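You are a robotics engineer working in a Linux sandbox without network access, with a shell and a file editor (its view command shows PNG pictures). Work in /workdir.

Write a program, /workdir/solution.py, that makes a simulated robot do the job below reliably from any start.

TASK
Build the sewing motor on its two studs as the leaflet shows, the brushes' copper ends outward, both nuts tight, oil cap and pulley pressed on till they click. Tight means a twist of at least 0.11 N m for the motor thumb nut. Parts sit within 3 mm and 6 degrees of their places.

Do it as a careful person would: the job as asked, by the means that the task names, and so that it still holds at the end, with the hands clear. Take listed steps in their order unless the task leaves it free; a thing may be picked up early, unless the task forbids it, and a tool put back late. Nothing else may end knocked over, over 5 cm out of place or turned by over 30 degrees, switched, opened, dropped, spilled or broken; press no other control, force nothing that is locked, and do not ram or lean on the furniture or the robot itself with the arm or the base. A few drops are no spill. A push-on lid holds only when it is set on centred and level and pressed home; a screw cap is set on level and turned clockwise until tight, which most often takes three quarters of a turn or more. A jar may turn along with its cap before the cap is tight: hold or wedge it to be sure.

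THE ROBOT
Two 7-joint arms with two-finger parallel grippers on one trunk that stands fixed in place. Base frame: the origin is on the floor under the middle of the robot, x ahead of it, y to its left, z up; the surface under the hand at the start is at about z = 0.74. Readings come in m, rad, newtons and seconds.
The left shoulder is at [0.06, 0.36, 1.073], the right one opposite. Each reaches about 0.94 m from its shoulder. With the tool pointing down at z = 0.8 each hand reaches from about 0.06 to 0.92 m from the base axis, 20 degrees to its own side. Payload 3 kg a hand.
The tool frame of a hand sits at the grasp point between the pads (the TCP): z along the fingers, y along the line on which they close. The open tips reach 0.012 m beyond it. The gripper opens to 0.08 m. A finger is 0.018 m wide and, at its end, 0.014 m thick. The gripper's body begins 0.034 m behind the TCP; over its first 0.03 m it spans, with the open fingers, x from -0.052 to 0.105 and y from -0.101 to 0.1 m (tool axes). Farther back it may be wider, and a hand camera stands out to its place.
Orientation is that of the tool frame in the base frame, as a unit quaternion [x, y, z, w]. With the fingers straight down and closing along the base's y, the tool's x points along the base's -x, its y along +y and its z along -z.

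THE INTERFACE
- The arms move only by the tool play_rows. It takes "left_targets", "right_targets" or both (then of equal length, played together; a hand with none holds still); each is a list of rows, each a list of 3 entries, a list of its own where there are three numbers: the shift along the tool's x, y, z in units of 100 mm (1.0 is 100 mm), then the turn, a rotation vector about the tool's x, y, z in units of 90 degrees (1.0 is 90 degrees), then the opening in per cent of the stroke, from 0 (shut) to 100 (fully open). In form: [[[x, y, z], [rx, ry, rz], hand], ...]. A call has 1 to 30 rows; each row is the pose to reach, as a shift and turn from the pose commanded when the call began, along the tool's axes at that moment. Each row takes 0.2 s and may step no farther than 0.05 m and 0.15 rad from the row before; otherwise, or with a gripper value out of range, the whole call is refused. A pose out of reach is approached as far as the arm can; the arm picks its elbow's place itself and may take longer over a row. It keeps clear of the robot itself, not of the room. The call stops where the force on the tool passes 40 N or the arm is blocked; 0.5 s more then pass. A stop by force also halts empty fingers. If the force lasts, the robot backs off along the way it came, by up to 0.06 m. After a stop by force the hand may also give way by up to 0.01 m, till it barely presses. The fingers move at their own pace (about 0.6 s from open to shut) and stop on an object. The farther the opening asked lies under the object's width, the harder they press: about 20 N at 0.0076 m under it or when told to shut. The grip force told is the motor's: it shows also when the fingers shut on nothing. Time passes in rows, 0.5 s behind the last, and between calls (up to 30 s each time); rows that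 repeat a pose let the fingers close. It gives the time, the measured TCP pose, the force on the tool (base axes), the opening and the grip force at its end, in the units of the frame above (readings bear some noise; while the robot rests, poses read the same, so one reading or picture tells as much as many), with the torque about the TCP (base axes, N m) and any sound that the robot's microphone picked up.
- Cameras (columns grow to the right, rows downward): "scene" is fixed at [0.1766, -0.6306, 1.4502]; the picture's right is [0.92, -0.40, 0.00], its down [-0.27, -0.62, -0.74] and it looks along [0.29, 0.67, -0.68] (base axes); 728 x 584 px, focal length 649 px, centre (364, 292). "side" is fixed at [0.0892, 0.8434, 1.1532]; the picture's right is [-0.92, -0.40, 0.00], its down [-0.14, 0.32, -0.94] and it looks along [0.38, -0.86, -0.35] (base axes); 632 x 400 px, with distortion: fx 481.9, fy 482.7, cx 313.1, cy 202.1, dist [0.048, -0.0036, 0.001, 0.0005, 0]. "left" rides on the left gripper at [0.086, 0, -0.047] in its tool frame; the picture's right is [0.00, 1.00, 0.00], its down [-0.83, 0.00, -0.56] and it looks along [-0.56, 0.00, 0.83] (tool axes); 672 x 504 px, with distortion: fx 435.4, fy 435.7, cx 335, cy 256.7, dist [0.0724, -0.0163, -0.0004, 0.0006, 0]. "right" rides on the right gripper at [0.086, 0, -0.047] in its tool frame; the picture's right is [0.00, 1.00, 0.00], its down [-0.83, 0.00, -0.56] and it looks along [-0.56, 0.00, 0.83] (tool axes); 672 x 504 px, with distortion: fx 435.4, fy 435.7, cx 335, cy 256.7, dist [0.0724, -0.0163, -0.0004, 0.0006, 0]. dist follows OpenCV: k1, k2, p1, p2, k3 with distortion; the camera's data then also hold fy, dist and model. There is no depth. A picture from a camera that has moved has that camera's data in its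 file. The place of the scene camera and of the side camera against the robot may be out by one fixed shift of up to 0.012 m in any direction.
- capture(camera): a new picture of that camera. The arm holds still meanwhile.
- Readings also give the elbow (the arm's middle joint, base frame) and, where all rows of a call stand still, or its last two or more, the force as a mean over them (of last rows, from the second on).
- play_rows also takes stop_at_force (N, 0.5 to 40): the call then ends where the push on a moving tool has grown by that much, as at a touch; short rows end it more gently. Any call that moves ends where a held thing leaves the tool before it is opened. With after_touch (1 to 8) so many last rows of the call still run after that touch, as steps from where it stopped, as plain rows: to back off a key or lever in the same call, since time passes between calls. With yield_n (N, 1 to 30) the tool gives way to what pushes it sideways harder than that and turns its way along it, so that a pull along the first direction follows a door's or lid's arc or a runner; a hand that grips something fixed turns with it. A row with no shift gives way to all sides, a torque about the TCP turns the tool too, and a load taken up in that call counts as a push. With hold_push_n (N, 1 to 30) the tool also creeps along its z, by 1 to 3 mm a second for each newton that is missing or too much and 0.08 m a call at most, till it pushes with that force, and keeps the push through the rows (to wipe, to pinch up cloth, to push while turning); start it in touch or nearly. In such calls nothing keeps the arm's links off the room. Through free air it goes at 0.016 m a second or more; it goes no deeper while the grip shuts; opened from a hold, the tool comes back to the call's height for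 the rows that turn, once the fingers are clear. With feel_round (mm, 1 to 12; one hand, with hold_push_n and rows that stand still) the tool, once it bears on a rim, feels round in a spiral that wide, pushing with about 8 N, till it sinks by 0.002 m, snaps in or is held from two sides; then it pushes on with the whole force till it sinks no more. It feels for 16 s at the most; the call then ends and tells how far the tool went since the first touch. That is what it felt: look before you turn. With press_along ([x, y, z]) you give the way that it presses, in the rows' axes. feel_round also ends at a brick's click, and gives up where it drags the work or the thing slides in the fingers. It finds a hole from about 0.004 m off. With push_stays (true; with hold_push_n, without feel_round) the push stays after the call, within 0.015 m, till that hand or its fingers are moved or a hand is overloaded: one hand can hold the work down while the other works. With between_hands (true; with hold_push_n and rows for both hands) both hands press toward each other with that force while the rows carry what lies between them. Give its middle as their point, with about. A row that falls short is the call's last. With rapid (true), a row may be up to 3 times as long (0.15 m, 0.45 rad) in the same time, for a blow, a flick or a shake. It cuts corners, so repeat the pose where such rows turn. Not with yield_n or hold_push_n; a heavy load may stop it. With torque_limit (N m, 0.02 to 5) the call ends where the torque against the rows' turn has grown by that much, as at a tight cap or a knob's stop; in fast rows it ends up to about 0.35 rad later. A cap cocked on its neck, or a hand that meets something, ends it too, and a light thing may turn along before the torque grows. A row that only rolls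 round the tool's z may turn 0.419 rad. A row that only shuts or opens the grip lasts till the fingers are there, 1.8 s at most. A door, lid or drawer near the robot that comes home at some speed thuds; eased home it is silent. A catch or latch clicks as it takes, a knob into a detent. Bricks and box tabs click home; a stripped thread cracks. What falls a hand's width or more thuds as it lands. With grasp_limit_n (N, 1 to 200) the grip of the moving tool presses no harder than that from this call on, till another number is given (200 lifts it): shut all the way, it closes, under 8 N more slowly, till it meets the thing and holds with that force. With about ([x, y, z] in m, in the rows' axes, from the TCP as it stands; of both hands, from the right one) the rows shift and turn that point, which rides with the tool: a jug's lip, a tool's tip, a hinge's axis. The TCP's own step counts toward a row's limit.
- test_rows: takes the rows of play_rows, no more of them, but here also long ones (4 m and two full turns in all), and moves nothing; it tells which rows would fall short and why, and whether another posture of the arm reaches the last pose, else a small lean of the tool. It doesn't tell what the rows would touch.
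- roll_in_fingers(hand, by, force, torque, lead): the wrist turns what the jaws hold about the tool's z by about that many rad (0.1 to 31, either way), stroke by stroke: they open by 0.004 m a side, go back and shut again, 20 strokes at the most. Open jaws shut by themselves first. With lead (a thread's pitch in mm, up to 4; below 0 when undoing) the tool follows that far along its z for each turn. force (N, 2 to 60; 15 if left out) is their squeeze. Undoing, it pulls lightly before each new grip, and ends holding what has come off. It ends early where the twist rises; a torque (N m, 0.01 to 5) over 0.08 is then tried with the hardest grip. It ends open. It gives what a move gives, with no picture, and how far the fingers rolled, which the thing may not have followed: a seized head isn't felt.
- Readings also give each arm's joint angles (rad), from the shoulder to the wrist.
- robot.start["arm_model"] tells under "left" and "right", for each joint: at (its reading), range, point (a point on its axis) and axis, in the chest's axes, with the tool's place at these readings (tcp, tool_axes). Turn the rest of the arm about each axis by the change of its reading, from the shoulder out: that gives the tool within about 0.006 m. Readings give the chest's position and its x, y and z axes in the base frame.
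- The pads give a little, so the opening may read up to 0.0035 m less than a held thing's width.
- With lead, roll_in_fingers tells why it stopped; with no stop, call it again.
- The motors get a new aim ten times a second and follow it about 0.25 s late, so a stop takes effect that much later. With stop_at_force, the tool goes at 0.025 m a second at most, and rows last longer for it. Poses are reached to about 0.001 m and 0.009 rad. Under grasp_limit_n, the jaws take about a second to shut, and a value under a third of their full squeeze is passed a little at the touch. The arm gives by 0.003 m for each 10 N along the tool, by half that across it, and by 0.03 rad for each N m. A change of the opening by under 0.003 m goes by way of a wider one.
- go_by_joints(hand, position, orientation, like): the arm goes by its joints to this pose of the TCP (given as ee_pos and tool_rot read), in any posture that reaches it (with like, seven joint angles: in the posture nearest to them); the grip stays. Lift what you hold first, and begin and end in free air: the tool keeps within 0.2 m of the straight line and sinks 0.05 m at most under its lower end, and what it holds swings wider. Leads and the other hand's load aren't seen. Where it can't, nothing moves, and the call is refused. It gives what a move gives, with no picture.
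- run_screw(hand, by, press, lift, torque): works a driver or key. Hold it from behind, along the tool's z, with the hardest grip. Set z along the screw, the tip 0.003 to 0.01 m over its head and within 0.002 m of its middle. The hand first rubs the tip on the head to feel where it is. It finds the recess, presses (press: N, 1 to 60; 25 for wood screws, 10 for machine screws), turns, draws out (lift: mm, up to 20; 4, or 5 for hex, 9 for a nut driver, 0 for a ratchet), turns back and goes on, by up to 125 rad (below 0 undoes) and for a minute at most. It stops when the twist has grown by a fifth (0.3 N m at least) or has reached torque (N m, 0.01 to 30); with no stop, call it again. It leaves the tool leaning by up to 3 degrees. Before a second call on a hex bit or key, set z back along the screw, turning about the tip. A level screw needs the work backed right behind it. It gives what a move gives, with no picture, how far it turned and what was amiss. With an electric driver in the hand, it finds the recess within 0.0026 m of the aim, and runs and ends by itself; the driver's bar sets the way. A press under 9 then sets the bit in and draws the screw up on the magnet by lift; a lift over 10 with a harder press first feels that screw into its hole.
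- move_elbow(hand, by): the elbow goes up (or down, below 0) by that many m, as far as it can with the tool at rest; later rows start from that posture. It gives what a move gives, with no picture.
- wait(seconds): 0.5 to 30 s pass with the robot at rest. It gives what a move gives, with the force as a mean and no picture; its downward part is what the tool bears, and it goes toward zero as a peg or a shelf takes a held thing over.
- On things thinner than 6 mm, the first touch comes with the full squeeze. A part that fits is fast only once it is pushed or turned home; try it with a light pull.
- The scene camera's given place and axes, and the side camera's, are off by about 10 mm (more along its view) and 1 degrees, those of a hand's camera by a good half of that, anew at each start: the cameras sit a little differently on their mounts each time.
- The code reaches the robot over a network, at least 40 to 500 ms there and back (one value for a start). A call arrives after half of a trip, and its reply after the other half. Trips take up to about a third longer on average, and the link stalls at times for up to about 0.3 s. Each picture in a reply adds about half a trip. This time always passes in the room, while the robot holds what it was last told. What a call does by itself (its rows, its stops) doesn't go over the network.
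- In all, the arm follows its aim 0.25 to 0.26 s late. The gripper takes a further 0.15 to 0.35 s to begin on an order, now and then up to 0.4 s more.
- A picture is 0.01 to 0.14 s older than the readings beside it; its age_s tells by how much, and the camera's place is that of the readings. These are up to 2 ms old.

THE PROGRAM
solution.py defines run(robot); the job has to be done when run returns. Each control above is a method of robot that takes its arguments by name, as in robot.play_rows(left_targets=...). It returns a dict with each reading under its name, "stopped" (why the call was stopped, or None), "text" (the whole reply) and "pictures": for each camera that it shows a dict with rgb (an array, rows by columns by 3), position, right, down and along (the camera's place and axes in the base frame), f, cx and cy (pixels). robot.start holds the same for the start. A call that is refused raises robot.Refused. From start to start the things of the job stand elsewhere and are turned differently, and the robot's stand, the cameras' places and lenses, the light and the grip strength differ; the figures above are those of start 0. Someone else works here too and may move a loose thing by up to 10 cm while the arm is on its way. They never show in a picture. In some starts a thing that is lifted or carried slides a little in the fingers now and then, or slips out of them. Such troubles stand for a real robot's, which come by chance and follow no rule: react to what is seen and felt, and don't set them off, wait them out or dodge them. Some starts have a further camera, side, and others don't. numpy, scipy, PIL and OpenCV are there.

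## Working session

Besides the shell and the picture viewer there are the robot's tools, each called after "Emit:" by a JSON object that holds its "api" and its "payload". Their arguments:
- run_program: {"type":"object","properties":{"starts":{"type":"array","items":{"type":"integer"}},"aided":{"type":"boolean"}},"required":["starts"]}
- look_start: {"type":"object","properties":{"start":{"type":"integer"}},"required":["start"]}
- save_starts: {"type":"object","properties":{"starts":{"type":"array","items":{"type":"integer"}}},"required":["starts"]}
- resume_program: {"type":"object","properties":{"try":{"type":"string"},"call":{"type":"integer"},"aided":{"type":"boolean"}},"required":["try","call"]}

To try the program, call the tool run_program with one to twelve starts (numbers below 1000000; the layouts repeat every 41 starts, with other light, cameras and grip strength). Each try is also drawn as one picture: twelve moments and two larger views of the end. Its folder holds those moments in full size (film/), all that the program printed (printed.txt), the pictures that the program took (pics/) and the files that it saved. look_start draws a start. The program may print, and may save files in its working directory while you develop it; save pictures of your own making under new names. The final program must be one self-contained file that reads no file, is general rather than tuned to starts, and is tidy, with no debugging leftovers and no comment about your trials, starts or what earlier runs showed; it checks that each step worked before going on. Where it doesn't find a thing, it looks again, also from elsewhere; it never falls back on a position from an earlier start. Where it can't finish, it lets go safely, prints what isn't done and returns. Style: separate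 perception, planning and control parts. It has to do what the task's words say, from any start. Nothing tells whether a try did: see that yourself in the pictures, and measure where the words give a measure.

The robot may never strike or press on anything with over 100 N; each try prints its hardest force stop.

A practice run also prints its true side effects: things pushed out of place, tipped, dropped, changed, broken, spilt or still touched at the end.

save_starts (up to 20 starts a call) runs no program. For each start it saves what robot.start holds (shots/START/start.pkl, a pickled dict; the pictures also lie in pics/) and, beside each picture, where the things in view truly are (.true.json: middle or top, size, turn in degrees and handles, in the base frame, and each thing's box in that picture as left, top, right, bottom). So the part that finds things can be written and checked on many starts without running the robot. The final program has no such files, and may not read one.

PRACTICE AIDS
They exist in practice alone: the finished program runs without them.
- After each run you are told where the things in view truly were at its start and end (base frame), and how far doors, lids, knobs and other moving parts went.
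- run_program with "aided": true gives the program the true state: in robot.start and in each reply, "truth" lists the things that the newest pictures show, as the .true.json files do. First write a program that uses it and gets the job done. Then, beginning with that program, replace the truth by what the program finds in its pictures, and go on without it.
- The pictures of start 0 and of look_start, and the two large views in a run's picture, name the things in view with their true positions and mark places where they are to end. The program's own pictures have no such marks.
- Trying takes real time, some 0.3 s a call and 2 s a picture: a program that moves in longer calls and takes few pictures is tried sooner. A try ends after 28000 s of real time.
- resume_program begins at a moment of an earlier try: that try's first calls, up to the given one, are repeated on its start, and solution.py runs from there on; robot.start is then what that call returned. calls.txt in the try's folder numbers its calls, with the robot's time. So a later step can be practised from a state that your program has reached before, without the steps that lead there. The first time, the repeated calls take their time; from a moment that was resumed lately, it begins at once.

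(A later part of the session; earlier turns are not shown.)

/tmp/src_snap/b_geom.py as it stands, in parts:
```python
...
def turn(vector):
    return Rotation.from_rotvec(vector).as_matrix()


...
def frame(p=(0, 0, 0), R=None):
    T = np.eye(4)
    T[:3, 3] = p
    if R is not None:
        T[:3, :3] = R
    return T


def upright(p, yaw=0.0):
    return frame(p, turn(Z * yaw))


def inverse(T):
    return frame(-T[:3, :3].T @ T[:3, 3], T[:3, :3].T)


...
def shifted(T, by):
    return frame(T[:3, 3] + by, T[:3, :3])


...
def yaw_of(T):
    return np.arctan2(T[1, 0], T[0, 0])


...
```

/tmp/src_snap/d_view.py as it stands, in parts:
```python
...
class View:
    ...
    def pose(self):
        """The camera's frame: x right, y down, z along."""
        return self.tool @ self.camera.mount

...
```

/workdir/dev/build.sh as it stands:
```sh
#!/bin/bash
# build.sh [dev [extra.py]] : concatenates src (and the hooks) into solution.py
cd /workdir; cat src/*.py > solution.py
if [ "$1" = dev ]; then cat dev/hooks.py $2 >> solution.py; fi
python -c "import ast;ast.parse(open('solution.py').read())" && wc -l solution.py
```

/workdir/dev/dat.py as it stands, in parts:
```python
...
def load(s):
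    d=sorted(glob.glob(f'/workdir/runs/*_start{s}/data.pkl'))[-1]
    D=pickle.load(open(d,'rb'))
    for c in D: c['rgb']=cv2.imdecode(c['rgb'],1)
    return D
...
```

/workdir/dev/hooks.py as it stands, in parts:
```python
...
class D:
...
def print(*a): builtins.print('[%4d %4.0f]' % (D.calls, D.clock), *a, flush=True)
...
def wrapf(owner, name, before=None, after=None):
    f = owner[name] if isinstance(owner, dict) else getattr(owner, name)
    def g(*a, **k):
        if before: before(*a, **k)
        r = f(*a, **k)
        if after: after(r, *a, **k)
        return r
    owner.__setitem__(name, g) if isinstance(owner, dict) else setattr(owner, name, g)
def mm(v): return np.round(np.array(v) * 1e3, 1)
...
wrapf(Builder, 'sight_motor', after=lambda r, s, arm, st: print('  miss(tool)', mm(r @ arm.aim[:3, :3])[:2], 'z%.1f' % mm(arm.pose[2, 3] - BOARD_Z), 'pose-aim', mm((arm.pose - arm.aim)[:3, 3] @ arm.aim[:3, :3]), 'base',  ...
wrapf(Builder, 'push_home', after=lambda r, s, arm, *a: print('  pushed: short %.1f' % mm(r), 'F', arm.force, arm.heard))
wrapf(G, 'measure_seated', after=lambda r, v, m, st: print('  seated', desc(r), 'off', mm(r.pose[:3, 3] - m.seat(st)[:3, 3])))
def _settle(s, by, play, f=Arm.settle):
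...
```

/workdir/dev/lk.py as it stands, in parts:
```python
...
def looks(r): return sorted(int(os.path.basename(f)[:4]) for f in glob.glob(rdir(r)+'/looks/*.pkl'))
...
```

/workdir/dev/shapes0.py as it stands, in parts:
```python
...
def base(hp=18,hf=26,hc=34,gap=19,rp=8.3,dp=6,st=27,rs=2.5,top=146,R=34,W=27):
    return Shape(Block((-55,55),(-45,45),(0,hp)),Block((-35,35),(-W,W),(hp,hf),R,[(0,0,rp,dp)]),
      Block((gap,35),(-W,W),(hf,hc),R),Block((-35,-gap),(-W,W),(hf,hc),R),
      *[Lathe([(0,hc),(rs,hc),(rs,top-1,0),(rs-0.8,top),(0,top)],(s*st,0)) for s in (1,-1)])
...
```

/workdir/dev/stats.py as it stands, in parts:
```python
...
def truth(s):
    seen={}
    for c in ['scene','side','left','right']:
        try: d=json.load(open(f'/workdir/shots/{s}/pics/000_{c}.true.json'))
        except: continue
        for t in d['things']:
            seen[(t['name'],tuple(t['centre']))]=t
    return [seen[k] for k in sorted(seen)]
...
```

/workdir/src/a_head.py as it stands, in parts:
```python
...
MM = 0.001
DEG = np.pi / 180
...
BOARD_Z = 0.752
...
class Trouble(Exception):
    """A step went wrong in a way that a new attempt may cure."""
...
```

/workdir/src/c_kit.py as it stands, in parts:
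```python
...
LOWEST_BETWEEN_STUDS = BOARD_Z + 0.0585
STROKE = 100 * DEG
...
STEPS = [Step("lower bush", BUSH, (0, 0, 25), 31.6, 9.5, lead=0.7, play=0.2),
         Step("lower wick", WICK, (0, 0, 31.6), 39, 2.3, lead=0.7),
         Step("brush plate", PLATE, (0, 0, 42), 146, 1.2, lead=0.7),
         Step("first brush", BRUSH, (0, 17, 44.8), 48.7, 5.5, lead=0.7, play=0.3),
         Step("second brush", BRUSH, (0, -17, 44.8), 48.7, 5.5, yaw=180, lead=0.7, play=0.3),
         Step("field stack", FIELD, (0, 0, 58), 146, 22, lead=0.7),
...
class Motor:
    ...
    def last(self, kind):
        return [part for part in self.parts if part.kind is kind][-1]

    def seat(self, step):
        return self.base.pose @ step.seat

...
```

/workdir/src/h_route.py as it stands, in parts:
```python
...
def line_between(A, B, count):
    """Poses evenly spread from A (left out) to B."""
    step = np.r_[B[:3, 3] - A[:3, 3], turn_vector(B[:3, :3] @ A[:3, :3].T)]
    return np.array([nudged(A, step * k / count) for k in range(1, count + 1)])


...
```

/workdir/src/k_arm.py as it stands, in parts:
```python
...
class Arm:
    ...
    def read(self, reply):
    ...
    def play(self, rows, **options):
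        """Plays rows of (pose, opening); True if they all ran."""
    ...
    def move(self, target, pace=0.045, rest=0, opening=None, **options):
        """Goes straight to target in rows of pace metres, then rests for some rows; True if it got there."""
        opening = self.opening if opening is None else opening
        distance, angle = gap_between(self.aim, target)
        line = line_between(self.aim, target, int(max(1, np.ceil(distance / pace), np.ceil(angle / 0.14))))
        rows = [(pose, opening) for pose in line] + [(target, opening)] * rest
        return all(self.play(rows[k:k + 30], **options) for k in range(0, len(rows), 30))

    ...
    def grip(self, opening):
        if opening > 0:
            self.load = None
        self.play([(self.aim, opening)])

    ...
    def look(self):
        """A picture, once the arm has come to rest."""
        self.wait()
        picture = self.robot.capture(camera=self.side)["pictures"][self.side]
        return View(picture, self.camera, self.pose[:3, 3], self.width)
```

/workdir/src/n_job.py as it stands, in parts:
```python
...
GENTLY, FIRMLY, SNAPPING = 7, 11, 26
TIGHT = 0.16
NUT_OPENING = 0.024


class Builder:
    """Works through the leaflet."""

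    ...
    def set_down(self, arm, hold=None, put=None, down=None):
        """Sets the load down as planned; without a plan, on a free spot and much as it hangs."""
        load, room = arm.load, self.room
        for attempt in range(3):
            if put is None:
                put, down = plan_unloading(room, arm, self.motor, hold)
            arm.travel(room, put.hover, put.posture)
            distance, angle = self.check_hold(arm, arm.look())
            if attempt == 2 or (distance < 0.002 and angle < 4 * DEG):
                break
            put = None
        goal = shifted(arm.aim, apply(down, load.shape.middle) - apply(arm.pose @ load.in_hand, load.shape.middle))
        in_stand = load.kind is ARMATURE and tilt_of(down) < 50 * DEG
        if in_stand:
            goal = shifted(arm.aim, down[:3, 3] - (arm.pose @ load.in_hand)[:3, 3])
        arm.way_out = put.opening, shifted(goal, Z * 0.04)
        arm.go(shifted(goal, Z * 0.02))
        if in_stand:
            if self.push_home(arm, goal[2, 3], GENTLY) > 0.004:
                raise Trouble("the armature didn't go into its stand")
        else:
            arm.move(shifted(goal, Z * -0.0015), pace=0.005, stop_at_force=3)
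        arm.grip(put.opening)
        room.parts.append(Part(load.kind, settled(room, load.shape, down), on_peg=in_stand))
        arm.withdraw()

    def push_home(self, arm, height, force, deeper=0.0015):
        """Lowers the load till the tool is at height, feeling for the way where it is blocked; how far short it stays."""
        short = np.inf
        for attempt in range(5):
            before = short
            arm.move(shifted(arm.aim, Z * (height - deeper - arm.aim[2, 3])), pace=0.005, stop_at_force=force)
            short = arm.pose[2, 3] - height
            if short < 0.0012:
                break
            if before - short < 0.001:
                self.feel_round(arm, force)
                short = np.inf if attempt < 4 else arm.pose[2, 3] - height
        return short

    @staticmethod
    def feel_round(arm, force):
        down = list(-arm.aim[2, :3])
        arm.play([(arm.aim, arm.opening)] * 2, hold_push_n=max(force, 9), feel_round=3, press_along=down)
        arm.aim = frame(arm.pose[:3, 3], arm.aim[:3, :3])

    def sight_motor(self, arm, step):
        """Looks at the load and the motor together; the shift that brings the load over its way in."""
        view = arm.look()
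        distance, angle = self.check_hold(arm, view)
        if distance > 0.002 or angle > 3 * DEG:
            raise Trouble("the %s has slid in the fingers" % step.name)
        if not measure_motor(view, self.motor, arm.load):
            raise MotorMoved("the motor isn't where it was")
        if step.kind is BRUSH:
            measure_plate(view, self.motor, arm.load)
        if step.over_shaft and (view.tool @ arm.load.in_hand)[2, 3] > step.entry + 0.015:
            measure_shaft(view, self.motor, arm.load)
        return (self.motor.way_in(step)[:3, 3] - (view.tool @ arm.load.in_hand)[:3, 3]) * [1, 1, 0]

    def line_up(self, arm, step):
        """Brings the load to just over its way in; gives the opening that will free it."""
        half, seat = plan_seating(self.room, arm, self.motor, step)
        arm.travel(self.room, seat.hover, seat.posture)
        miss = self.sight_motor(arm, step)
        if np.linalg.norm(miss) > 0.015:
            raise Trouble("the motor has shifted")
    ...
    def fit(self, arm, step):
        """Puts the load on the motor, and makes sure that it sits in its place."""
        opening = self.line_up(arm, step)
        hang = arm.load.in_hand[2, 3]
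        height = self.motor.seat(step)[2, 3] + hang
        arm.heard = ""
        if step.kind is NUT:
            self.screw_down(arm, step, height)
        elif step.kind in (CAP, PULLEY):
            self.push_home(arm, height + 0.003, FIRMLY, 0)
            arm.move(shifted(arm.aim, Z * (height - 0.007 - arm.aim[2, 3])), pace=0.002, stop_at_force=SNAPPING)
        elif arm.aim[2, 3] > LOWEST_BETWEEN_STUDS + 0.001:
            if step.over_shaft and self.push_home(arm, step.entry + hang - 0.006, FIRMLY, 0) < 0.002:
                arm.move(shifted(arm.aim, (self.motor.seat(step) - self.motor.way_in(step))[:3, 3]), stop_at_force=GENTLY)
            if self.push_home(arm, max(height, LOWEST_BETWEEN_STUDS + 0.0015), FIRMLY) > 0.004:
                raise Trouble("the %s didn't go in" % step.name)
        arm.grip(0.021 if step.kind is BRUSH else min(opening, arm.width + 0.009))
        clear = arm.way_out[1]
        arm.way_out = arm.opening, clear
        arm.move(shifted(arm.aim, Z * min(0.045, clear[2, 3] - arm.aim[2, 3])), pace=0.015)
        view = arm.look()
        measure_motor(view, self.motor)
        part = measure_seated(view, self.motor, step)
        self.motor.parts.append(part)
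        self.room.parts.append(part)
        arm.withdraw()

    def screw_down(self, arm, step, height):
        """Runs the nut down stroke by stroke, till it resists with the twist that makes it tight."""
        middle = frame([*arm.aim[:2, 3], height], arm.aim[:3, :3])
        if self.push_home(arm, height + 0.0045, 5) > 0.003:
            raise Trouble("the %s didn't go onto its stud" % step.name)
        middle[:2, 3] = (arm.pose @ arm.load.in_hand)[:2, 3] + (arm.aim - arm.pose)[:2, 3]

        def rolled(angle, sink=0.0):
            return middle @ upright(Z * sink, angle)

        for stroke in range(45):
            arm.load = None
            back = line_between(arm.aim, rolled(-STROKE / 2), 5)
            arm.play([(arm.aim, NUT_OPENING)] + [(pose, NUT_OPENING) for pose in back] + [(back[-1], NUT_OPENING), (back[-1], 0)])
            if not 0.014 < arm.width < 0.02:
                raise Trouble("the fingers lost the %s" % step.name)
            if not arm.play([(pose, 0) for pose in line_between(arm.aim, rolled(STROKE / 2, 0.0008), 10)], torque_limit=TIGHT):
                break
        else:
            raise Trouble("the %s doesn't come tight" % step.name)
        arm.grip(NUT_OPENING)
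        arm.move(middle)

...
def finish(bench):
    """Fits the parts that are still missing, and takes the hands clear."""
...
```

View /tmp/m.png

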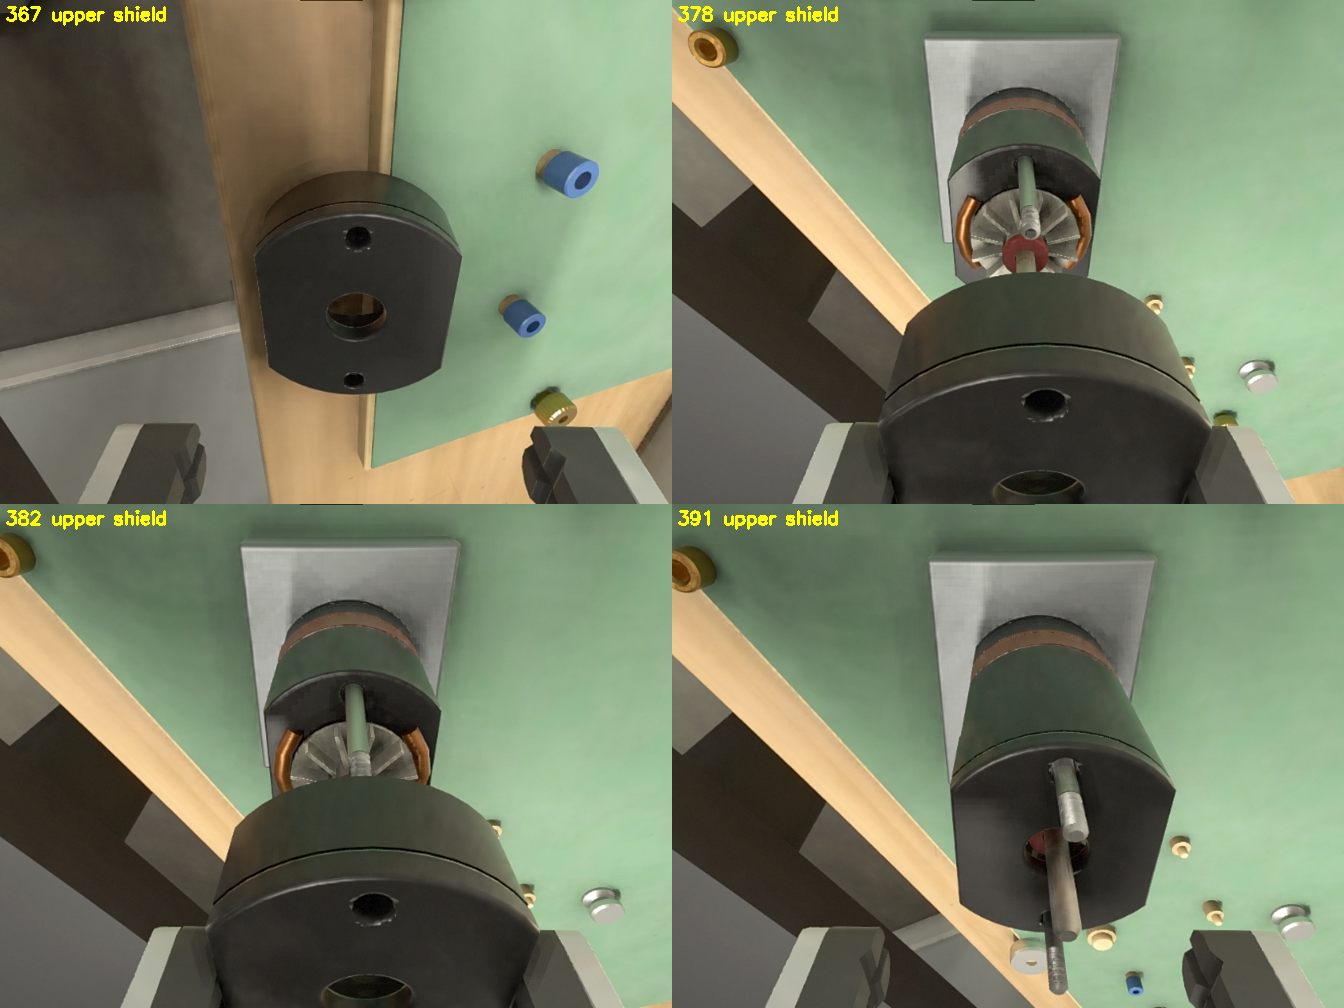

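```bash
cd /workdir; python - <<'EOF'
s=open('src/n_job.py').read()
a=s.index('    def push_home'); b=s.index('    def sight_motor')
s=s[:a]+'''    @staticmethod
    def push_home(arm, height, force, deeper=0.0015, near=0.002):
        """Lowers the load till the tool is near height; True if it gets there. Where it is blocked, it pecks round about."""
        centre, least, pecks = arm.aim[:2, 3], np.inf, iter(PECKS)
        for _ in range(len(PECKS) + 12):
            arm.move(shifted(arm.aim, Z * (height - deeper - arm.aim[2, 3])), pace=0.005, stop_at_force=force)
            short = arm.pose[2, 3] - height
            if short < near:
                return True
            if short < least - 0.001:
                centre, least, pecks = arm.aim[:2, 3] + GIVE * arm.force[:2], short, iter(PECKS)
            offset = next(pecks, None)
            if offset is None:
                break
            above = shifted(arm.aim, Z * (arm.pose[2, 3] + 0.002 - arm.aim[2, 3]))
            arm.play([(above, arm.opening), (frame([*(centre + offset), above[2, 3]], above[:3, :3]), arm.opening)])
        return False

'''+s[b:]
s=s.replace('''NUT_OPENING = 0.024
''','''NUT_OPENING = 0.024
GIVE = 0.15 * MM
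PECKS = [radius * MM * turn(Z * (radius + 2 * np.pi * (k * stride % count) / count))[:2, 0]
         for radius, count, stride in ((0.7, 5, 2), (1.3, 8, 3), (2.1, 11, 4)) for k in range(count)]
''')
s=s.replace("if self.push_home(arm, goal[2, 3], GENTLY) > 0.004:","if not self.push_home(arm, goal[2, 3], GENTLY, near=0.004):")
s=s.replace("self.push_home(arm, step.entry + hang - 0.006, FIRMLY, 0) < 0.002:","self.push_home(arm, step.entry + hang - 0.006, FIRMLY, 0):")
s=s.replace("if self.push_home(arm, max(height, LOWEST_BETWEEN_STUDS + 0.0015), FIRMLY) > 0.004:","if not self.push_home(arm, max(height, LOWEST_BETWEEN_STUDS + 0.0015), FIRMLY):")
s=s.replace("if self.push_home(arm, height + 0.0045, 5) > 0.003:","if not self.push_home(arm, height + 0.0045, 5):")
open('src/n_job.py','w').write(s)
s=open('dev/hooks.py').read()
a=s.index("wrapf(Builder, 'push_home'"); b=s.index("wrapf(G, 'measure_seated'")
s=s[:a]+'''def _push(arm, height, *a, f=Builder.push_home, **k):
    n = D.calls; r = f(arm, height, *a, **k); print('  pushed', r, 'in', D.calls - n, 'short %.1f' % mm(arm.pose[2, 3] - height), 'F', arm.force); return r
Builder.push_home = staticmethod(_push)
'''+s[b:]
open('dev/hooks.py','w').write(s)
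EOF
cat > dev/x2.py <<'EOF'
def screw_down(self, arm, step, height):
    middle = frame([*arm.aim[:2, 3], height], arm.aim[:3, :3])
    if not self.push_home(arm, height + 0.0045, 5):
        raise Trouble("the %s didn't go onto its stud" % step.name)
    middle[:2, 3] = (arm.pose @ arm.load.in_hand)[:2, 3] + (arm.aim - arm.pose)[:2, 3]
    def rolled(angle, sink=0.0): return middle @ upright(Z * sink, angle)
    def regrip():
        arm.load = None
        back = line_between(arm.aim, rolled(-STROKE / 2), 5)
        arm.play([(arm.aim, NUT_OPENING)] + [(pose, NUT_OPENING) for pose in back] + [(back[-1], NUT_OPENING), (back[-1], 0)])
    def rep(t): print(t, 'roll %.1f' % (yaw_of(inverse(middle) @ arm.pose) / DEG), 'z%.1f w%.1f' % (mm(arm.pose[2, 3] - BOARD_Z), arm.width * 1e3), 'F', arm.force, 'T', arm.torque, 'grip', D.last[arm.side + '_grasp_force'])
    for stroke in range(45):
        regrip()
        ok = arm.play([(pose, 0) for pose in line_between(arm.aim, rolled(STROKE / 2, 0.0008), 10)], torque_limit=0.08)
        rep('stroke %d' % stroke)
        if not ok: break
    regrip(); arm.look()
    if step.name == 'first nut':
        for k in range(24):
            arm.play([(arm.aim @ upright((0, 0, 0), 2 * DEG), 0)]); rep('step')
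    regrip()
    for lim in (0.12, 0.15, 0.18, 0.22, 0.26, 0.3) if step.name == 'first nut' else (0.13, 0.13):
        regrip()
        ok = arm.play([(arm.aim @ upright((0, 0, 0), 2 * DEG * k), 0) for k in range(1, 21)], torque_limit=lim); rep('limit %.2f %s' % (lim, ok))
        print(D.last['stopped'])
    arm.grip(NUT_OPENING)
    arm.move(middle)
Builder.screw_down = screw_down
def experiment(bench):
    m = bench.motor
    m.base.pose = upright([0.4339, 0.0629, BOARD_Z], 60.2 * DEG)
    for p, st in zip(m.parts[1:], STEPS): p.pose = m.seat(st)
    finish(bench)
EOF
dev/build.sh dev dev/x2.py; echo "024_start0 539" > dev/resume.txt
```

```text
2510 solution.py
```

Emit:
{"api": "resume_program", "payload": {"try": "024_start0", "call": 539, "aided": true}}

```text
start 0: the program ran to its end; ended at 1497 s after 214 calls; force stops 0; side effects: none; picture: runs/025_start0/film.png
truly, at the start (base frame, m): lower end shield middle [0.434, 0.063, 0.825], turned 60.0 degrees; bearing bush middle [0.33, 0.176, 0.759], turned 177.0 degrees; felt oil wick middle [0.38, 0.226, 0.761], turned -90.0 degrees; bearing bush middle [0.493, -0.333, 0.759], turned 28.0 degrees; felt oil wick middle [0.38, -0.146, 0.761], turned -90.0 degrees; brush plate middle [0.414, 0.423, 0.76], turned -178.0 degrees; carbon brush middle [0.574, 0.054, 0.758], turned -53.0 degrees; carbon brush middle [0.587, 0.289, 0.758], turned 24.0 degrees; field stack middle [0.341, 0.341, 0.776], turned 170.0 degrees; armature middle [0.467, 0.315, 0.769], turned 1.0 degrees; cooling fan middle [0.46, -0.085, 0.762], turned -90.0 degrees; thrust washer middle [0.46, -0.155, 0.763], turned -90.0 degrees; upper end shield middle [0.309, -0.237, 0.761], turned 90.0 degrees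; stud sleeve middle [0.38, -0.21, 0.761], turned -90.0 degrees; stud sleeve middle [0.38, -0.27, 0.761], turned -90.0 degrees; oil cap middle [0.323, -0.142, 0.757], turned -38.0 degrees
truly, at the end (base frame, m): lower end shield middle [0.434, 0.062, 0.825], turned 60.0 degrees; bearing bush middle [0.434, 0.062, 0.877], turned -177.0 degrees; felt oil wick middle [0.434, 0.062, 0.88], turned -107.0 degrees; bearing bush middle [0.434, 0.062, 0.784], turned -46.0 degrees; felt oil wick middle [0.434, 0.062, 0.787], turned -74.0 degrees; brush plate middle [0.434, 0.062, 0.802], turned -120.0 degrees; carbon brush middle [0.448, 0.054, 0.803], turned -121.0 degrees; carbon brush middle [0.42, 0.071, 0.803], turned 60.0 degrees; field stack middle [0.433, 0.062, 0.834], turned -120.0 degrees; armature middle [0.434, 0.062, 0.84], turned 53.0 degrees; cooling fan middle [0.434, 0.062, 0.861], turned -73.0 degrees; upper end shield middle [0.433, 0.062, 0.864], turned 60.0 degrees; stud sleeve middle [0.42, 0.039, 0.882], turned -72.0 degrees; stud sleeve middle [0.447, 0.085, 0.882], turned -58.0 degrees; oil cap middle [0.433, 0.062, 0.882], turned -10.0 degrees; motor thumb nut middle [0.447, 0.085, 0.894], turned -100.0 degrees
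ll 50.1 z150.9 w17.0 F [ 3.7 -0.3  2.5] T [ 0.03  0.   -0.01] grip 20.0
[ 704 1390] stroke 17 roll 50.1 z151.4 w17.1 F [ 2.4 -1.5  1. ] T [ 0.03  0.04 -0.05] grip 19.9
[ 706 1397] stroke 18 roll 50.3 z151.0 w17.2 F [-0.2  0.8  3. ] T [ 0.09 -0.01 -0.02] grip 20.5
[ 708 1403] stroke 19 roll 50.0 z151.0 w17.3 F [ 3.1 -2.2  1.1] T [-0.02  0.01 -0.02] grip 20.1
[ 710 1410] stroke 20 roll 50.4 z151.5 w17.1 F [-0.5  0.1  3.1] T [ 0.04  0.01 -0.06] grip 20.5
[ 712 1416]     . play_rows z151.4 F [ 0.1  0.3 -0.5] T [0.01 0.   0.02] stopped in row 6 (left hand): the torque grew by the amount asked; the commanded pose is now the measured one
[ 712 1416] stroke 21 roll 2.5 z151.4 w17.1 F [ 0.1  0.3 -0.5] T [0.01 0.   0.02] grip 19.5
[ 718 1434]     . play_rows z151.6 F [-0.8  0.4  1.2] T [ 0.04  0.05 -0.09] stopped in row 17 (left hand): the torque grew by the amount asked; the commanded pose is now the measured one
[ 718 1434] limit 0.13 False roll -20.1 z151.6 w17.0 F [-0.8  0.4  1.2] T [ 0.04  0.05 -0.09] grip 19.9
[ 718 1434] stopped in row 17 (left hand): the torque grew by the amount asked; the commanded pose is now the measured one
[ 720 1443]     . play_rows z151.8 F [-0.4  0.4  0.5] T [ 0.01  0.01 -0.05] stopped in row 11 (left hand): the torque grew by the amount asked; the commanded pose is now the measured one
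[ 720 1443] limit 0.13 False roll -30.7 z151.8 w17.1 F [-0.4  0.4  0.5] T [ 0.01  0.01 -0.05] grip 19.7
[ 720 1443] stopped in row 11 (left hand): the torque grew by the amount asked; the commanded pose is now the measured one
[ 726 1451]   seated thumb nut at [420.2  39.1 141.8] tilt 0 yaw 59 m0.77  off [-0.2 -0.  -0.1]
[ 727 1453] == pulley
[ 727 1453]   plan left pulley lean -0 head 45 c0.3 open+14  
[ 731 1459]   resight pulley at [ 504.1 -189.1    7.9] tilt 0 yaw -0 m0.69  moved [ 0.1  0.4 -0. ]
[ 737 1468]   gripped w21.3 in hand [-0.2  0.  18.6] vs [ 0.3 -0.3 18.6] m0.69
[ 741 1475]   load m0.72 w21.3 
[ 741 1475]   miss(tool) [0.8 0.1] z190.8 pose-aim [-0.3 -0.   0.2] base [433.9  61.3] 59.57 m0.42 F [-0.05 -0.07 -0.16]
[ 745 1480]   load m0.72 w21.3 
[ 745 1480]   miss(tool) [-0.2 -0.3] z170.2 pose-aim [-0.1  0.3  0.4] base [433.9  61.3] 59.79 m0.42 F [ 0.13 -0.23 -0.21]
[ 746 1483]   pushed True in 1 short 0.2 F [-0.2 -0.3 -0.2]
[ 747 1485]     . play_rows z155.3 F [-4.5  0.7 14.2] T [ 0.06  0.12 -0.01]  heard: snap
[ 751 1490]   seated pulley at [433.9  62.5 144.5] tilt 0 yaw 60 m0.73  off [ 0.   1.  -0.4]
[ 753 1496] END real 1792 cpu 14
```

```bash
cd /workdir; cut -c1-220 runs/025_start0/printed.txt
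```

```text
[ 539    0] == first nut
[ 539    0]   plan left thumb nut lean -0 head 45 c0.3 open+14  
[ 543  968]   resight thumb nut at [ 466.7 -235.2    7. ] tilt 0 yaw -0 m0.73  moved [-0.2  0.3  0. ]
[ 549  977]   gripped w16.8 in hand [-0.4 -0.  17.1] vs [ 0.3  0.2 17.1] m0.66
[ 553  984]   load m0.67 w16.8 
[ 553  984]   miss(tool) [-0.5  0.4] z189.6 pose-aim [ 0.2 -0.1  0.4] base [433.9  62. ] 60.39 m0.50 F [ 0.03  0.   -0.19]
[ 557  989]   load m0.69 w16.8 
[ 557  989]   miss(tool) [-0.1  0.4] z165.6 pose-aim [ 0.4 -0.7  0.5] base [433.8  62.2] 60.39 m0.47 F [-0.01  0.06 -0.34]
[ 558  992]     . play_rows z156.8 F [ 0.1 -0.5  0.5] T [-0.03 -0.01  0.  ] stopped in row 3 (left hand): FORCE;  lies on the row's line, as far along as th
[ 558  992]   pushed True in 1 short 0.2 F [ 0.1 -0.5  0.5]
[ 560  999] stroke 0 roll 50.4 z152.3 w17.2 F [-3.5  2.1  3.4] T [0.01 0.01 0.  ] grip 20.0
[ 562 1006] stroke 1 roll 50.2 z152.7 w17.2 F [-3.1  2.1  3.5] T [-0.04 -0.03 -0.01] grip 19.7
[ 564 1013] stroke 2 roll 50.4 z151.8 w17.2 F [-1.6  4.7  2.7] T [ 0.01 -0.02  0.01] grip 20.0
[ 566 1020] stroke 3 roll 50.3 z151.4 w17.1 F [-4.   1.2  0.4] T [-0.04  0.    0.02] grip 19.2
[ 568 1027] stroke 4 roll 49.8 z151.7 w17.2 F [-0.2  0.4 -0.6] T [ 0.   -0.02  0.  ] grip 20.0
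[ 570 1033] stroke 5 roll 50.5 z152.2 w17.2 F [0.4 1.2 2.9] T [ 0.    0.01 -0.02] grip 19.9
[ 572 1040] stroke 6 roll 50.1 z151.9 w17.2 F [-3.5  2.   0.6] T [-0.02 -0.03 -0.03] grip 20.8
[ 574 1046] stroke 7 roll 50.1 z151.9 w16.8 F [-1.9  1.3  0.9] T [-0.07  0.01  0.  ] grip 19.6
[ 576 1052] stroke 8 roll 50.4 z152.6 w16.8 F [-3.1  2.4  2.3] T [ 0.02  0.02 -0.04] grip 20.2
[ 578 1060] stroke 9 roll 50.3 z151.8 w17.3 F [-3.4  1.9  2.6] T [-0.01 -0.02  0.  ] grip 19.9
[ 580 1067] stroke 10 roll 50.3 z152.2 w17.5 F [-3.1  1.8  3.4] T [-0.04  0.    0.03] grip 19.2
[ 582 1074] stroke 11 roll 50.1 z152.0 w17.3 F [-1.1  5.3  2.7] T [ 0.01 -0.04  0.03] grip 19.4
[ 584 1081] stroke 12 roll 50.2 z151.9 w17.0 F [-2.9  1.   0.5] T [-0.03 -0.03  0.01] grip 19.9
[ 586 1087] stroke 13 roll 50.1 z151.8 w17.1 F [-3.3  1.7  0.4] T [-0.05 -0.04 -0.02] grip 20.2
[ 588 1094] stroke 14 roll 50.2 z152.2 w17.5 F [-3.4  2.6  2.3] T [-0.03  0.04 -0.02] grip 19.9
[ 590 1101] stroke 15 roll 49.9 z151.7 w17.2 F [-3.1  1.8  1.7] T [-0.03 -0.02 -0.03] grip 19.9
[ 592 1107] stroke 16 roll 50.1 z152.0 w16.9 F [-3.3  2.1  0.9] T [0.   0.01 0.01] grip 20.3
[ 594 1114] stroke 17 roll 50.2 z151.7 w17.1 F [-3.6  2.2  1.8] T [ 0.01  0.02 -0.04] grip 20.1
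[ 596 1120] stroke 18 roll 50.2 z151.6 w17.2 F [-3.9  2.9  1. ] T [-0.03 -0.01 -0.03] grip 20.7
[ 598 1127] stroke 19 roll 50.3 z151.5 w17.1 F [-3.9  0.9  0.9] T [-0.06 -0.01  0.  ] grip 19.7
[ 600 1134] stroke 20 roll 50.3 z152.3 w16.9 F [-4.1  2.2  4.3] T [-0.03 -0.04 -0.05] grip 19.9
[ 602 1141]     . play_rows z151.8 F [-0.2  1.1  0.6] T [-0.02 -0.01 -0.06] stopped in row 7 (left hand): the torque grew by the amount asked; the commanded pose is now the measured one
[ 602 1141] stroke 21 roll 12.5 z151.8 w16.9 F [-0.2  1.1  0.6] T [-0.02 -0.01 -0.06] grip 19.9
[ 606 1147] step roll -48.6 z151.8 w17.0 F [0.9 0.5 0.2] T [-0.03 -0.01  0.03] grip 19.7
[ 607 1148] step roll -46.4 z151.8 w17.0 F [0.5 0.9 0.5] T [-0.01 -0.03  0.03] grip 19.8
[ 608 1150] step roll -44.3 z151.8 w17.0 F [ 0.5  2.3 -0.1] T [-0.02 -0.05  0.06] grip 19.8
[ 609 1151] step roll -42.3 z151.8 w17.0 F [-0.2 -0.3  0.3] T [-0.02 -0.03  0.06] grip 19.8
[ 610 1152] step roll -40.3 z151.8 w17.0 F [1.1 0.  0.5] T [0.   0.   0.06] grip 20.1
[ 611 1153] step roll -38.4 z151.8 w17.0 F [-0.3  0.4 -0.1] T [-0.03  0.04  0.08] grip 20.4
[ 612 1154] step roll -36.5 z151.8 w17.0 F [-0.9  0.  -0.7] T [ 0.04 -0.03  0.06] grip 20.0
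[ 613 1155] step roll -34.6 z151.8 w17.0 F [-0.5  0.1  0.5] T [ 0.   -0.05  0.04] grip 20.2
[ 614 1157] step roll -32.4 z151.8 w17.0 F [ 1.3 -1.2 -0.9] T [ 0.   -0.01  0.01] grip 19.5
[ 615 1158] step roll -30.4 z151.8 w17.0 F [ 1.7  3.1 -0.2] T [ 0.03 -0.06  0.06] grip 20.8
[ 616 1160] step roll -28.6 z151.9 w17.0 F [0.1 0.3 0.4] T [-0.02 -0.06  0.  ] grip 19.6
[ 617 1161] step roll -26.4 z152.0 w17.0 F [ 1.1  0.5 -1.1] T [-0.02  0.    0.09] grip 19.7
[ 618 1162] step roll -24.4 z152.0 w16.9 F [ 0.6  0.5 -0.1] T [-0.01  0.    0.02] grip 20.0
[ 619 1163] step roll -22.3 z152.0 w16.9 F [-1.  -0.4 -1.1] T [-0.01 -0.1   0.07] grip 19.9
[ 620 1164] step roll -20.4 z152.0 w16.9 F [ 1.9 -0.9 -1.1] T [0.04 0.02 0.02] grip 19.6
[ 621 1165] step roll -18.6 z152.1 w16.9 F [-0.6 -0.3 -1. ] T [-0.03 -0.01  0.1 ] grip 19.9
[ 622 1166] step roll -16.5 z152.1 w16.9 F [ 0.6 -0.5  0.3] T [-0.01  0.01  0.12] grip 20.2
[ 623 1168] step roll -14.7 z152.1 w16.7 F [ 0.5 -0.3 -0.6] T [0.   0.06 0.06] grip 20.0
[ 624 1169] step roll -12.6 z152.2 w16.6 F [ 1.  -0.4  0.1] T [ 0.02 -0.03  0.11] grip 20.3
[ 625 1170] step roll -10.7 z152.2 w16.9 F [1.  3.1 0. ] T [ 0.03 -0.01  0.07] grip 20.2
[ 626 1171] step roll -8.4 z152.3 w16.9 F [0.  0.4 0.1] T [-0.02  0.04  0.07] grip 19.6
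[ 627 1172] step roll -6.4 z152.3 w16.9 F [-0.3  0.9 -0.3] T [-0.03 -0.02  0.02] grip 20.2
[ 628 1173] step roll -4.5 z152.4 w16.9 F [-0.2 -0.1 -0.1] T [0.   0.   0.07] grip 20.1
[ 629 1174] step roll -2.4 z152.4 w17.0 F [ 0.5 -0.5 -1.4] T [-0.01 -0.05  0.05] grip 19.4
[ 632 1183]     . play_rows z153.0 F [0.4 0.2 0.9] T [-0.02  0.01 -0.03] stopped in row 3 (left hand): the torque grew by the amount asked; the commanded pose is now the measured one
[ 632 1183] limit 0.12 False roll -47.4 z153.0 w17.2 F [0.4 0.2 0.9] T [-0.02  0.01 -0.03] grip 20.1
[ 632 1183] stopped in row 3 (left hand): the torque grew by the amount asked; the commanded pose is now the measured one
[ 634 1190]     . play_rows z152.9 F [ 0.  -0.1  0.3] T [ 0.02  0.01 -0.04] stopped in row 6 (left hand): the torque grew by the amount asked; the commanded pose is now the measured one
[ 634 1190] limit 0.15 False roll -41.2 z152.9 w17.4 F [ 0.  -0.1  0.3] T [ 0.02  0.01 -0.04] grip 19.8
[ 634 1190] stopped in row 6 (left hand): the torque grew by the amount asked; the commanded pose is now the measured one
[ 636 1201] limit 0.18 True roll -9.9 z152.9 w17.1 F [ 1.3 -0.2  0.3] T [-0.05 -0.03  0.1 ] grip 20.7
[ 636 1201] None
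[ 638 1211] limit 0.22 True roll -9.9 z152.8 w17.3 F [ 0.  -0.4 -0.2] T [-0.03  0.02  0.04] grip 19.6
[ 638 1211] None
[ 640 1221] limit 0.26 True roll -10.1 z152.8 w17.5 F [ 0.4  0.3 -0.5] T [ 0.02 -0.01  0.06] grip 19.5
[ 640 1221] None
[ 642 1230] limit 0.30 True roll -9.7 z152.8 w17.1 F [ 0.5 -0.1  0. ] T [ 0.03 -0.05 -0.07] grip 19.4
[ 642 1230] None
[ 648 1237]   seated thumb nut at [446.6  85.7 141.7] tilt 1 yaw 60 m0.73  off [-0.1  0.2 -0.3]
[ 649 1240] == second nut
[ 649 1240]   plan left thumb nut lean 0 head 31 c0.8 open+14  
[ 652 1246]   resight thumb nut at [ 418.8 -344.5    7. ] tilt 0 yaw 1 m0.75  moved [-0.  -0.4  0. ]
[ 656 1254]   settled in 1: left [-0.2  0.4]
[ 659 1256]   gripped w17.1 in hand [-0.5  0.  16.6] vs [-0.1  0.4 16.6] m0.61
[ 663 1264]   load m0.63 w17.1 
[ 663 1264]   miss(tool) [ 0.8 -0.2] z189.9 pose-aim [ 0.  -0.   0.1] base [433.8  62.8] 60.12 m0.43 F [ 0.08 -0.13 -0.43]
[ 667 1270]   load m0.63 w17.1 
[ 667 1270]   miss(tool) [ 0.2 -0. ] z166.4 pose-aim [-0.1  0.  -0.8] base [433.9  62.8] 60.12 m0.44 F [-0.16  0.06 -0.24]
[ 668 1273]     . play_rows z156.2 F [-0.4  0.5  0.6] T [ 0.   -0.04 -0.02] stopped in row 3 (left hand): FORCE;  lies on the row's line, as far along as th
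[ 668 1273]   pushed True in 1 short 0.1 F [-0.4  0.5  0.6]
[ 670 1279] stroke 0 roll 50.4 z151.6 w17.5 F [-1.3 -0.1  2.8] T [0.04 0.03 0.02] grip 19.9
[ 672 1286] stroke 1 roll 49.9 z150.8 w17.5 F [-0.2 -0.2 -0.8] T [-0.02  0.01  0.  ] grip 19.5
[ 674 1292] stroke 2 roll 50.3 z150.8 w17.4 F [ 0.5  0.6 -0.1] T [ 0.01  0.01 -0.02] grip 20.3
[ 676 1299] stroke 3 roll 50.0 z150.7 w16.5 F [ 0.1 -1.   0.2] T [ 0.02  0.02 -0.05] grip 20.1
[ 678 1305] stroke 4 roll 49.9 z150.8 w17.6 F [ 0.5  0.9 -0.1] T [0.03 0.02 0.01] grip 20.0
[ 680 1312] stroke 5 roll 50.1 z150.9 w17.3 F [0.8 0.5 1.2] T [ 0.03  0.   -0.06] grip 20.5
[ 682 1318] stroke 6 roll 50.0 z150.8 w17.2 F [-0.9  0.3  2.4] T [-0.03  0.02  0.  ] grip 20.2
[ 684 1325] stroke 7 roll 50.1 z150.9 w17.1 F [-0.4  0.2  1.9] T [ 0.02 -0.01  0.01] grip 19.8
[ 686 1331] stroke 8 roll 50.0 z150.9 w17.1 F [ 0.  -0.1 -0.2] T [0.   0.01 0.02] grip 20.0
[ 688 1338] stroke 9 roll 50.3 z151.0 w17.2 F [-0.1 -0.1  2.5] T [-0.02 -0.03 -0.03] grip 19.9
[ 690 1344] stroke 10 roll 50.0 z150.8 w17.2 F [-0.7 -0.7 -0.3] T [-0.02  0.    0.  ] grip 19.3
[ 692 1351] stroke 11 roll 50.1 z150.9 w17.1 F [ 2.4 -1.7 -0.3] T [ 0.05 -0.03 -0.03] grip 20.0
[ 694 1358] stroke 12 roll 50.3 z150.5 w17.2 F [ 3.7 -1.8 -0.4] T [-0.04  0.01 -0.02] grip 20.2
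[ 696 1364] stroke 13 roll 50.1 z151.1 w17.2 F [-0.9  0.9  2.2] T [ 0.01  0.03 -0.03] grip 19.5
[ 698 1371] stroke 14 roll 50.5 z151.0 w17.4 F [-2.2 -0.9  3.1] T [-0.02  0.02 -0.04] grip 20.4
[ 700 1377] stroke 15 roll 50.1 z150.7 w17.2 F [ 0.1 -0.1 -0.3] T [-0.02  0.    0.01] grip 20.2
[ 702 1384] stroke 16 roll 50.1 z150.9 w17.0 F [ 3.7 -0.3  2.5] T [ 0.03  0.   -0.01] grip 20.0
[ 704 1390] stroke 17 roll 50.1 z151.4 w17.1 F [ 2.4 -1.5  1. ] T [ 0.03  0.04 -0.05] grip 19.9
[ 706 1397] stroke 18 roll 50.3 z151.0 w17.2 F [-0.2  0.8  3. ] T [ 0.09 -0.01 -0.02] grip 20.5
[ 708 1403] stroke 19 roll 50.0 z151.0 w17.3 F [ 3.1 -2.2  1.1] T [-0.02  0.01 -0.02] grip 20.1
[ 710 1410] stroke 20 roll 50.4 z151.5 w17.1 F [-0.5  0.1  3.1] T [ 0.04  0.01 -0.06] grip 20.5
[ 712 1416]     . play_rows z151.4 F [ 0.1  0.3 -0.5] T [0.01 0.   0.02] stopped in row 6 (left hand): the torque grew by the amount asked; the commanded pose is now the measured one
[ 712 1416] stroke 21 roll 2.5 z151.4 w17.1 F [ 0.1  0.3 -0.5] T [0.01 0.   0.02] grip 19.5
[ 718 1434]     . play_rows z151.6 F [-0.8  0.4  1.2] T [ 0.04  0.05 -0.09] stopped in row 17 (left hand): the torque grew by the amount asked; the commanded pose is now the measured one
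[ 718 1434] limit 0.13 False roll -20.1 z151.6 w17.0 F [-0.8  0.4  1.2] T [ 0.04  0.05 -0.09] grip 19.9
[ 718 1434] stopped in row 17 (left hand): the torque grew by the amount asked; the commanded pose is now the measured one
[ 720 1443]     . play_rows z151.8 F [-0.4  0.4  0.5] T [ 0.01  0.01 -0.05] stopped in row 11 (left hand): the torque grew by the amount asked; the commanded pose is now the measured one
[ 720 1443] limit 0.13 False roll -30.7 z151.8 w17.1 F [-0.4  0.4  0.5] T [ 0.01  0.01 -0.05] grip 19.7
[ 720 1443] stopped in row 11 (left hand): the torque grew by the amount asked; the commanded pose is now the measured one
[ 726 1451]   seated thumb nut at [420.2  39.1 141.8] tilt 0 yaw 59 m0.77  off [-0.2 -0.  -0.1]
[ 727 1453] == pulley
[ 727 1453]   plan left pulley lean -0 head 45 c0.3 open+14  
[ 731 1459]   resight pulley at [ 504.1 -189.1    7.9] tilt 0 yaw -0 m0.69  moved [ 0.1  0.4 -0. ]
[ 737 1468]   gripped w21.3 in hand [-0.2  0.  18.6] vs [ 0.3 -0.3 18.6] m0.69
[ 741 1475]   load m0.72 w21.3 
[ 741 1475]   miss(tool) [0.8 0.1] z190.8 pose-aim [-0.3 -0.   0.2] base [433.9  61.3] 59.57 m0.42 F [-0.05 -0.07 -0.16]
[ 745 1480]   load m0.72 w21.3 
[ 745 1480]   miss(tool) [-0.2 -0.3] z170.2 pose-aim [-0.1  0.3  0.4] base [433.9  61.3] 59.79 m0.42 F [ 0.13 -0.23 -0.21]
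[ 746 1483]   pushed True in 1 short 0.2 F [-0.2 -0.3 -0.2]
[ 747 1485]     . play_rows z155.3 F [-4.5  0.7 14.2] T [ 0.06  0.12 -0.01]  heard: snap
[ 751 1490]   seated pulley at [433.9  62.5 144.5] tilt 0 yaw 60 m0.73  off [ 0.   1.  -0.4]
[ 753 1496] END real 1792 cpu 14
```

```bash
cd /workdir; export OMP_NUM_THREADS=1 OPENBLAS_NUM_THREADS=1; cat > /tmp/t.py <<'EOF'
exec(open('/workdir/dev/lk.py').read().split("if __name__")[0])
for n in looks('025'):
    v=look('025',n); print(n,len(v.truth),[(t['name'][-8:],t['centre'],t['yaw']) for t in v.truth if 'nut' in t['name'] or 'pulley' in t['name']])
print(v.truth[-1])
EOF
python /tmp/t.py; python dev/lk.py 025 557 605 726 751; cat shots/*/pics/*_left.true.json 2>/dev/null | head -c 600
```

```text
543 16 []
549 16 []
553 16 []
557 16 []
605 16 []
648 16 []
652 16 []
659 16 []
663 16 []
667 16 []
715 16 []
726 16 []
731 16 []
737 16 []
741 16 []
745 16 []
751 16 []
{'name': 'oil cap', 'centre': [0.433, 0.062, 0.882], 'size': [0.034, 0.034, 0.01], 'yaw': -10.0, 'tilt': 0, 'foot_top_z': [0.877, 0.887]}
{"time_s": 0.0, "things": [{"name": "lower end shield", "centre": [0.434, 0.063, 0.825], "size": [0.11, 0.09, 0.146], "yaw": 60.0, "tilt": 0, "foot_top_z": [0.752, 0.898]}, {"name": "bearing bush", "centre": [0.33, 0.176, 0.759], "size": [0.016, 0.016, 0.014], "yaw": 177.0, "tilt": 0, "foot_top_z": [0.752, 0.766]}, {"name": "felt oil wick", "centre": [0.38, 0.226, 0.761], "size": [0.028, 0.028, 0.007], "yaw": -90.0, "tilt": 0, "foot_top_z": [0.758, 0.765]}, {"name": "bearing bush", "centre": [0.493, -0.333, 0.759], "size": [0.016, 0.016, 0.014], "yaw": 28.0, "tilt": 0, "foot_top_z": [0.752, 0.
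```

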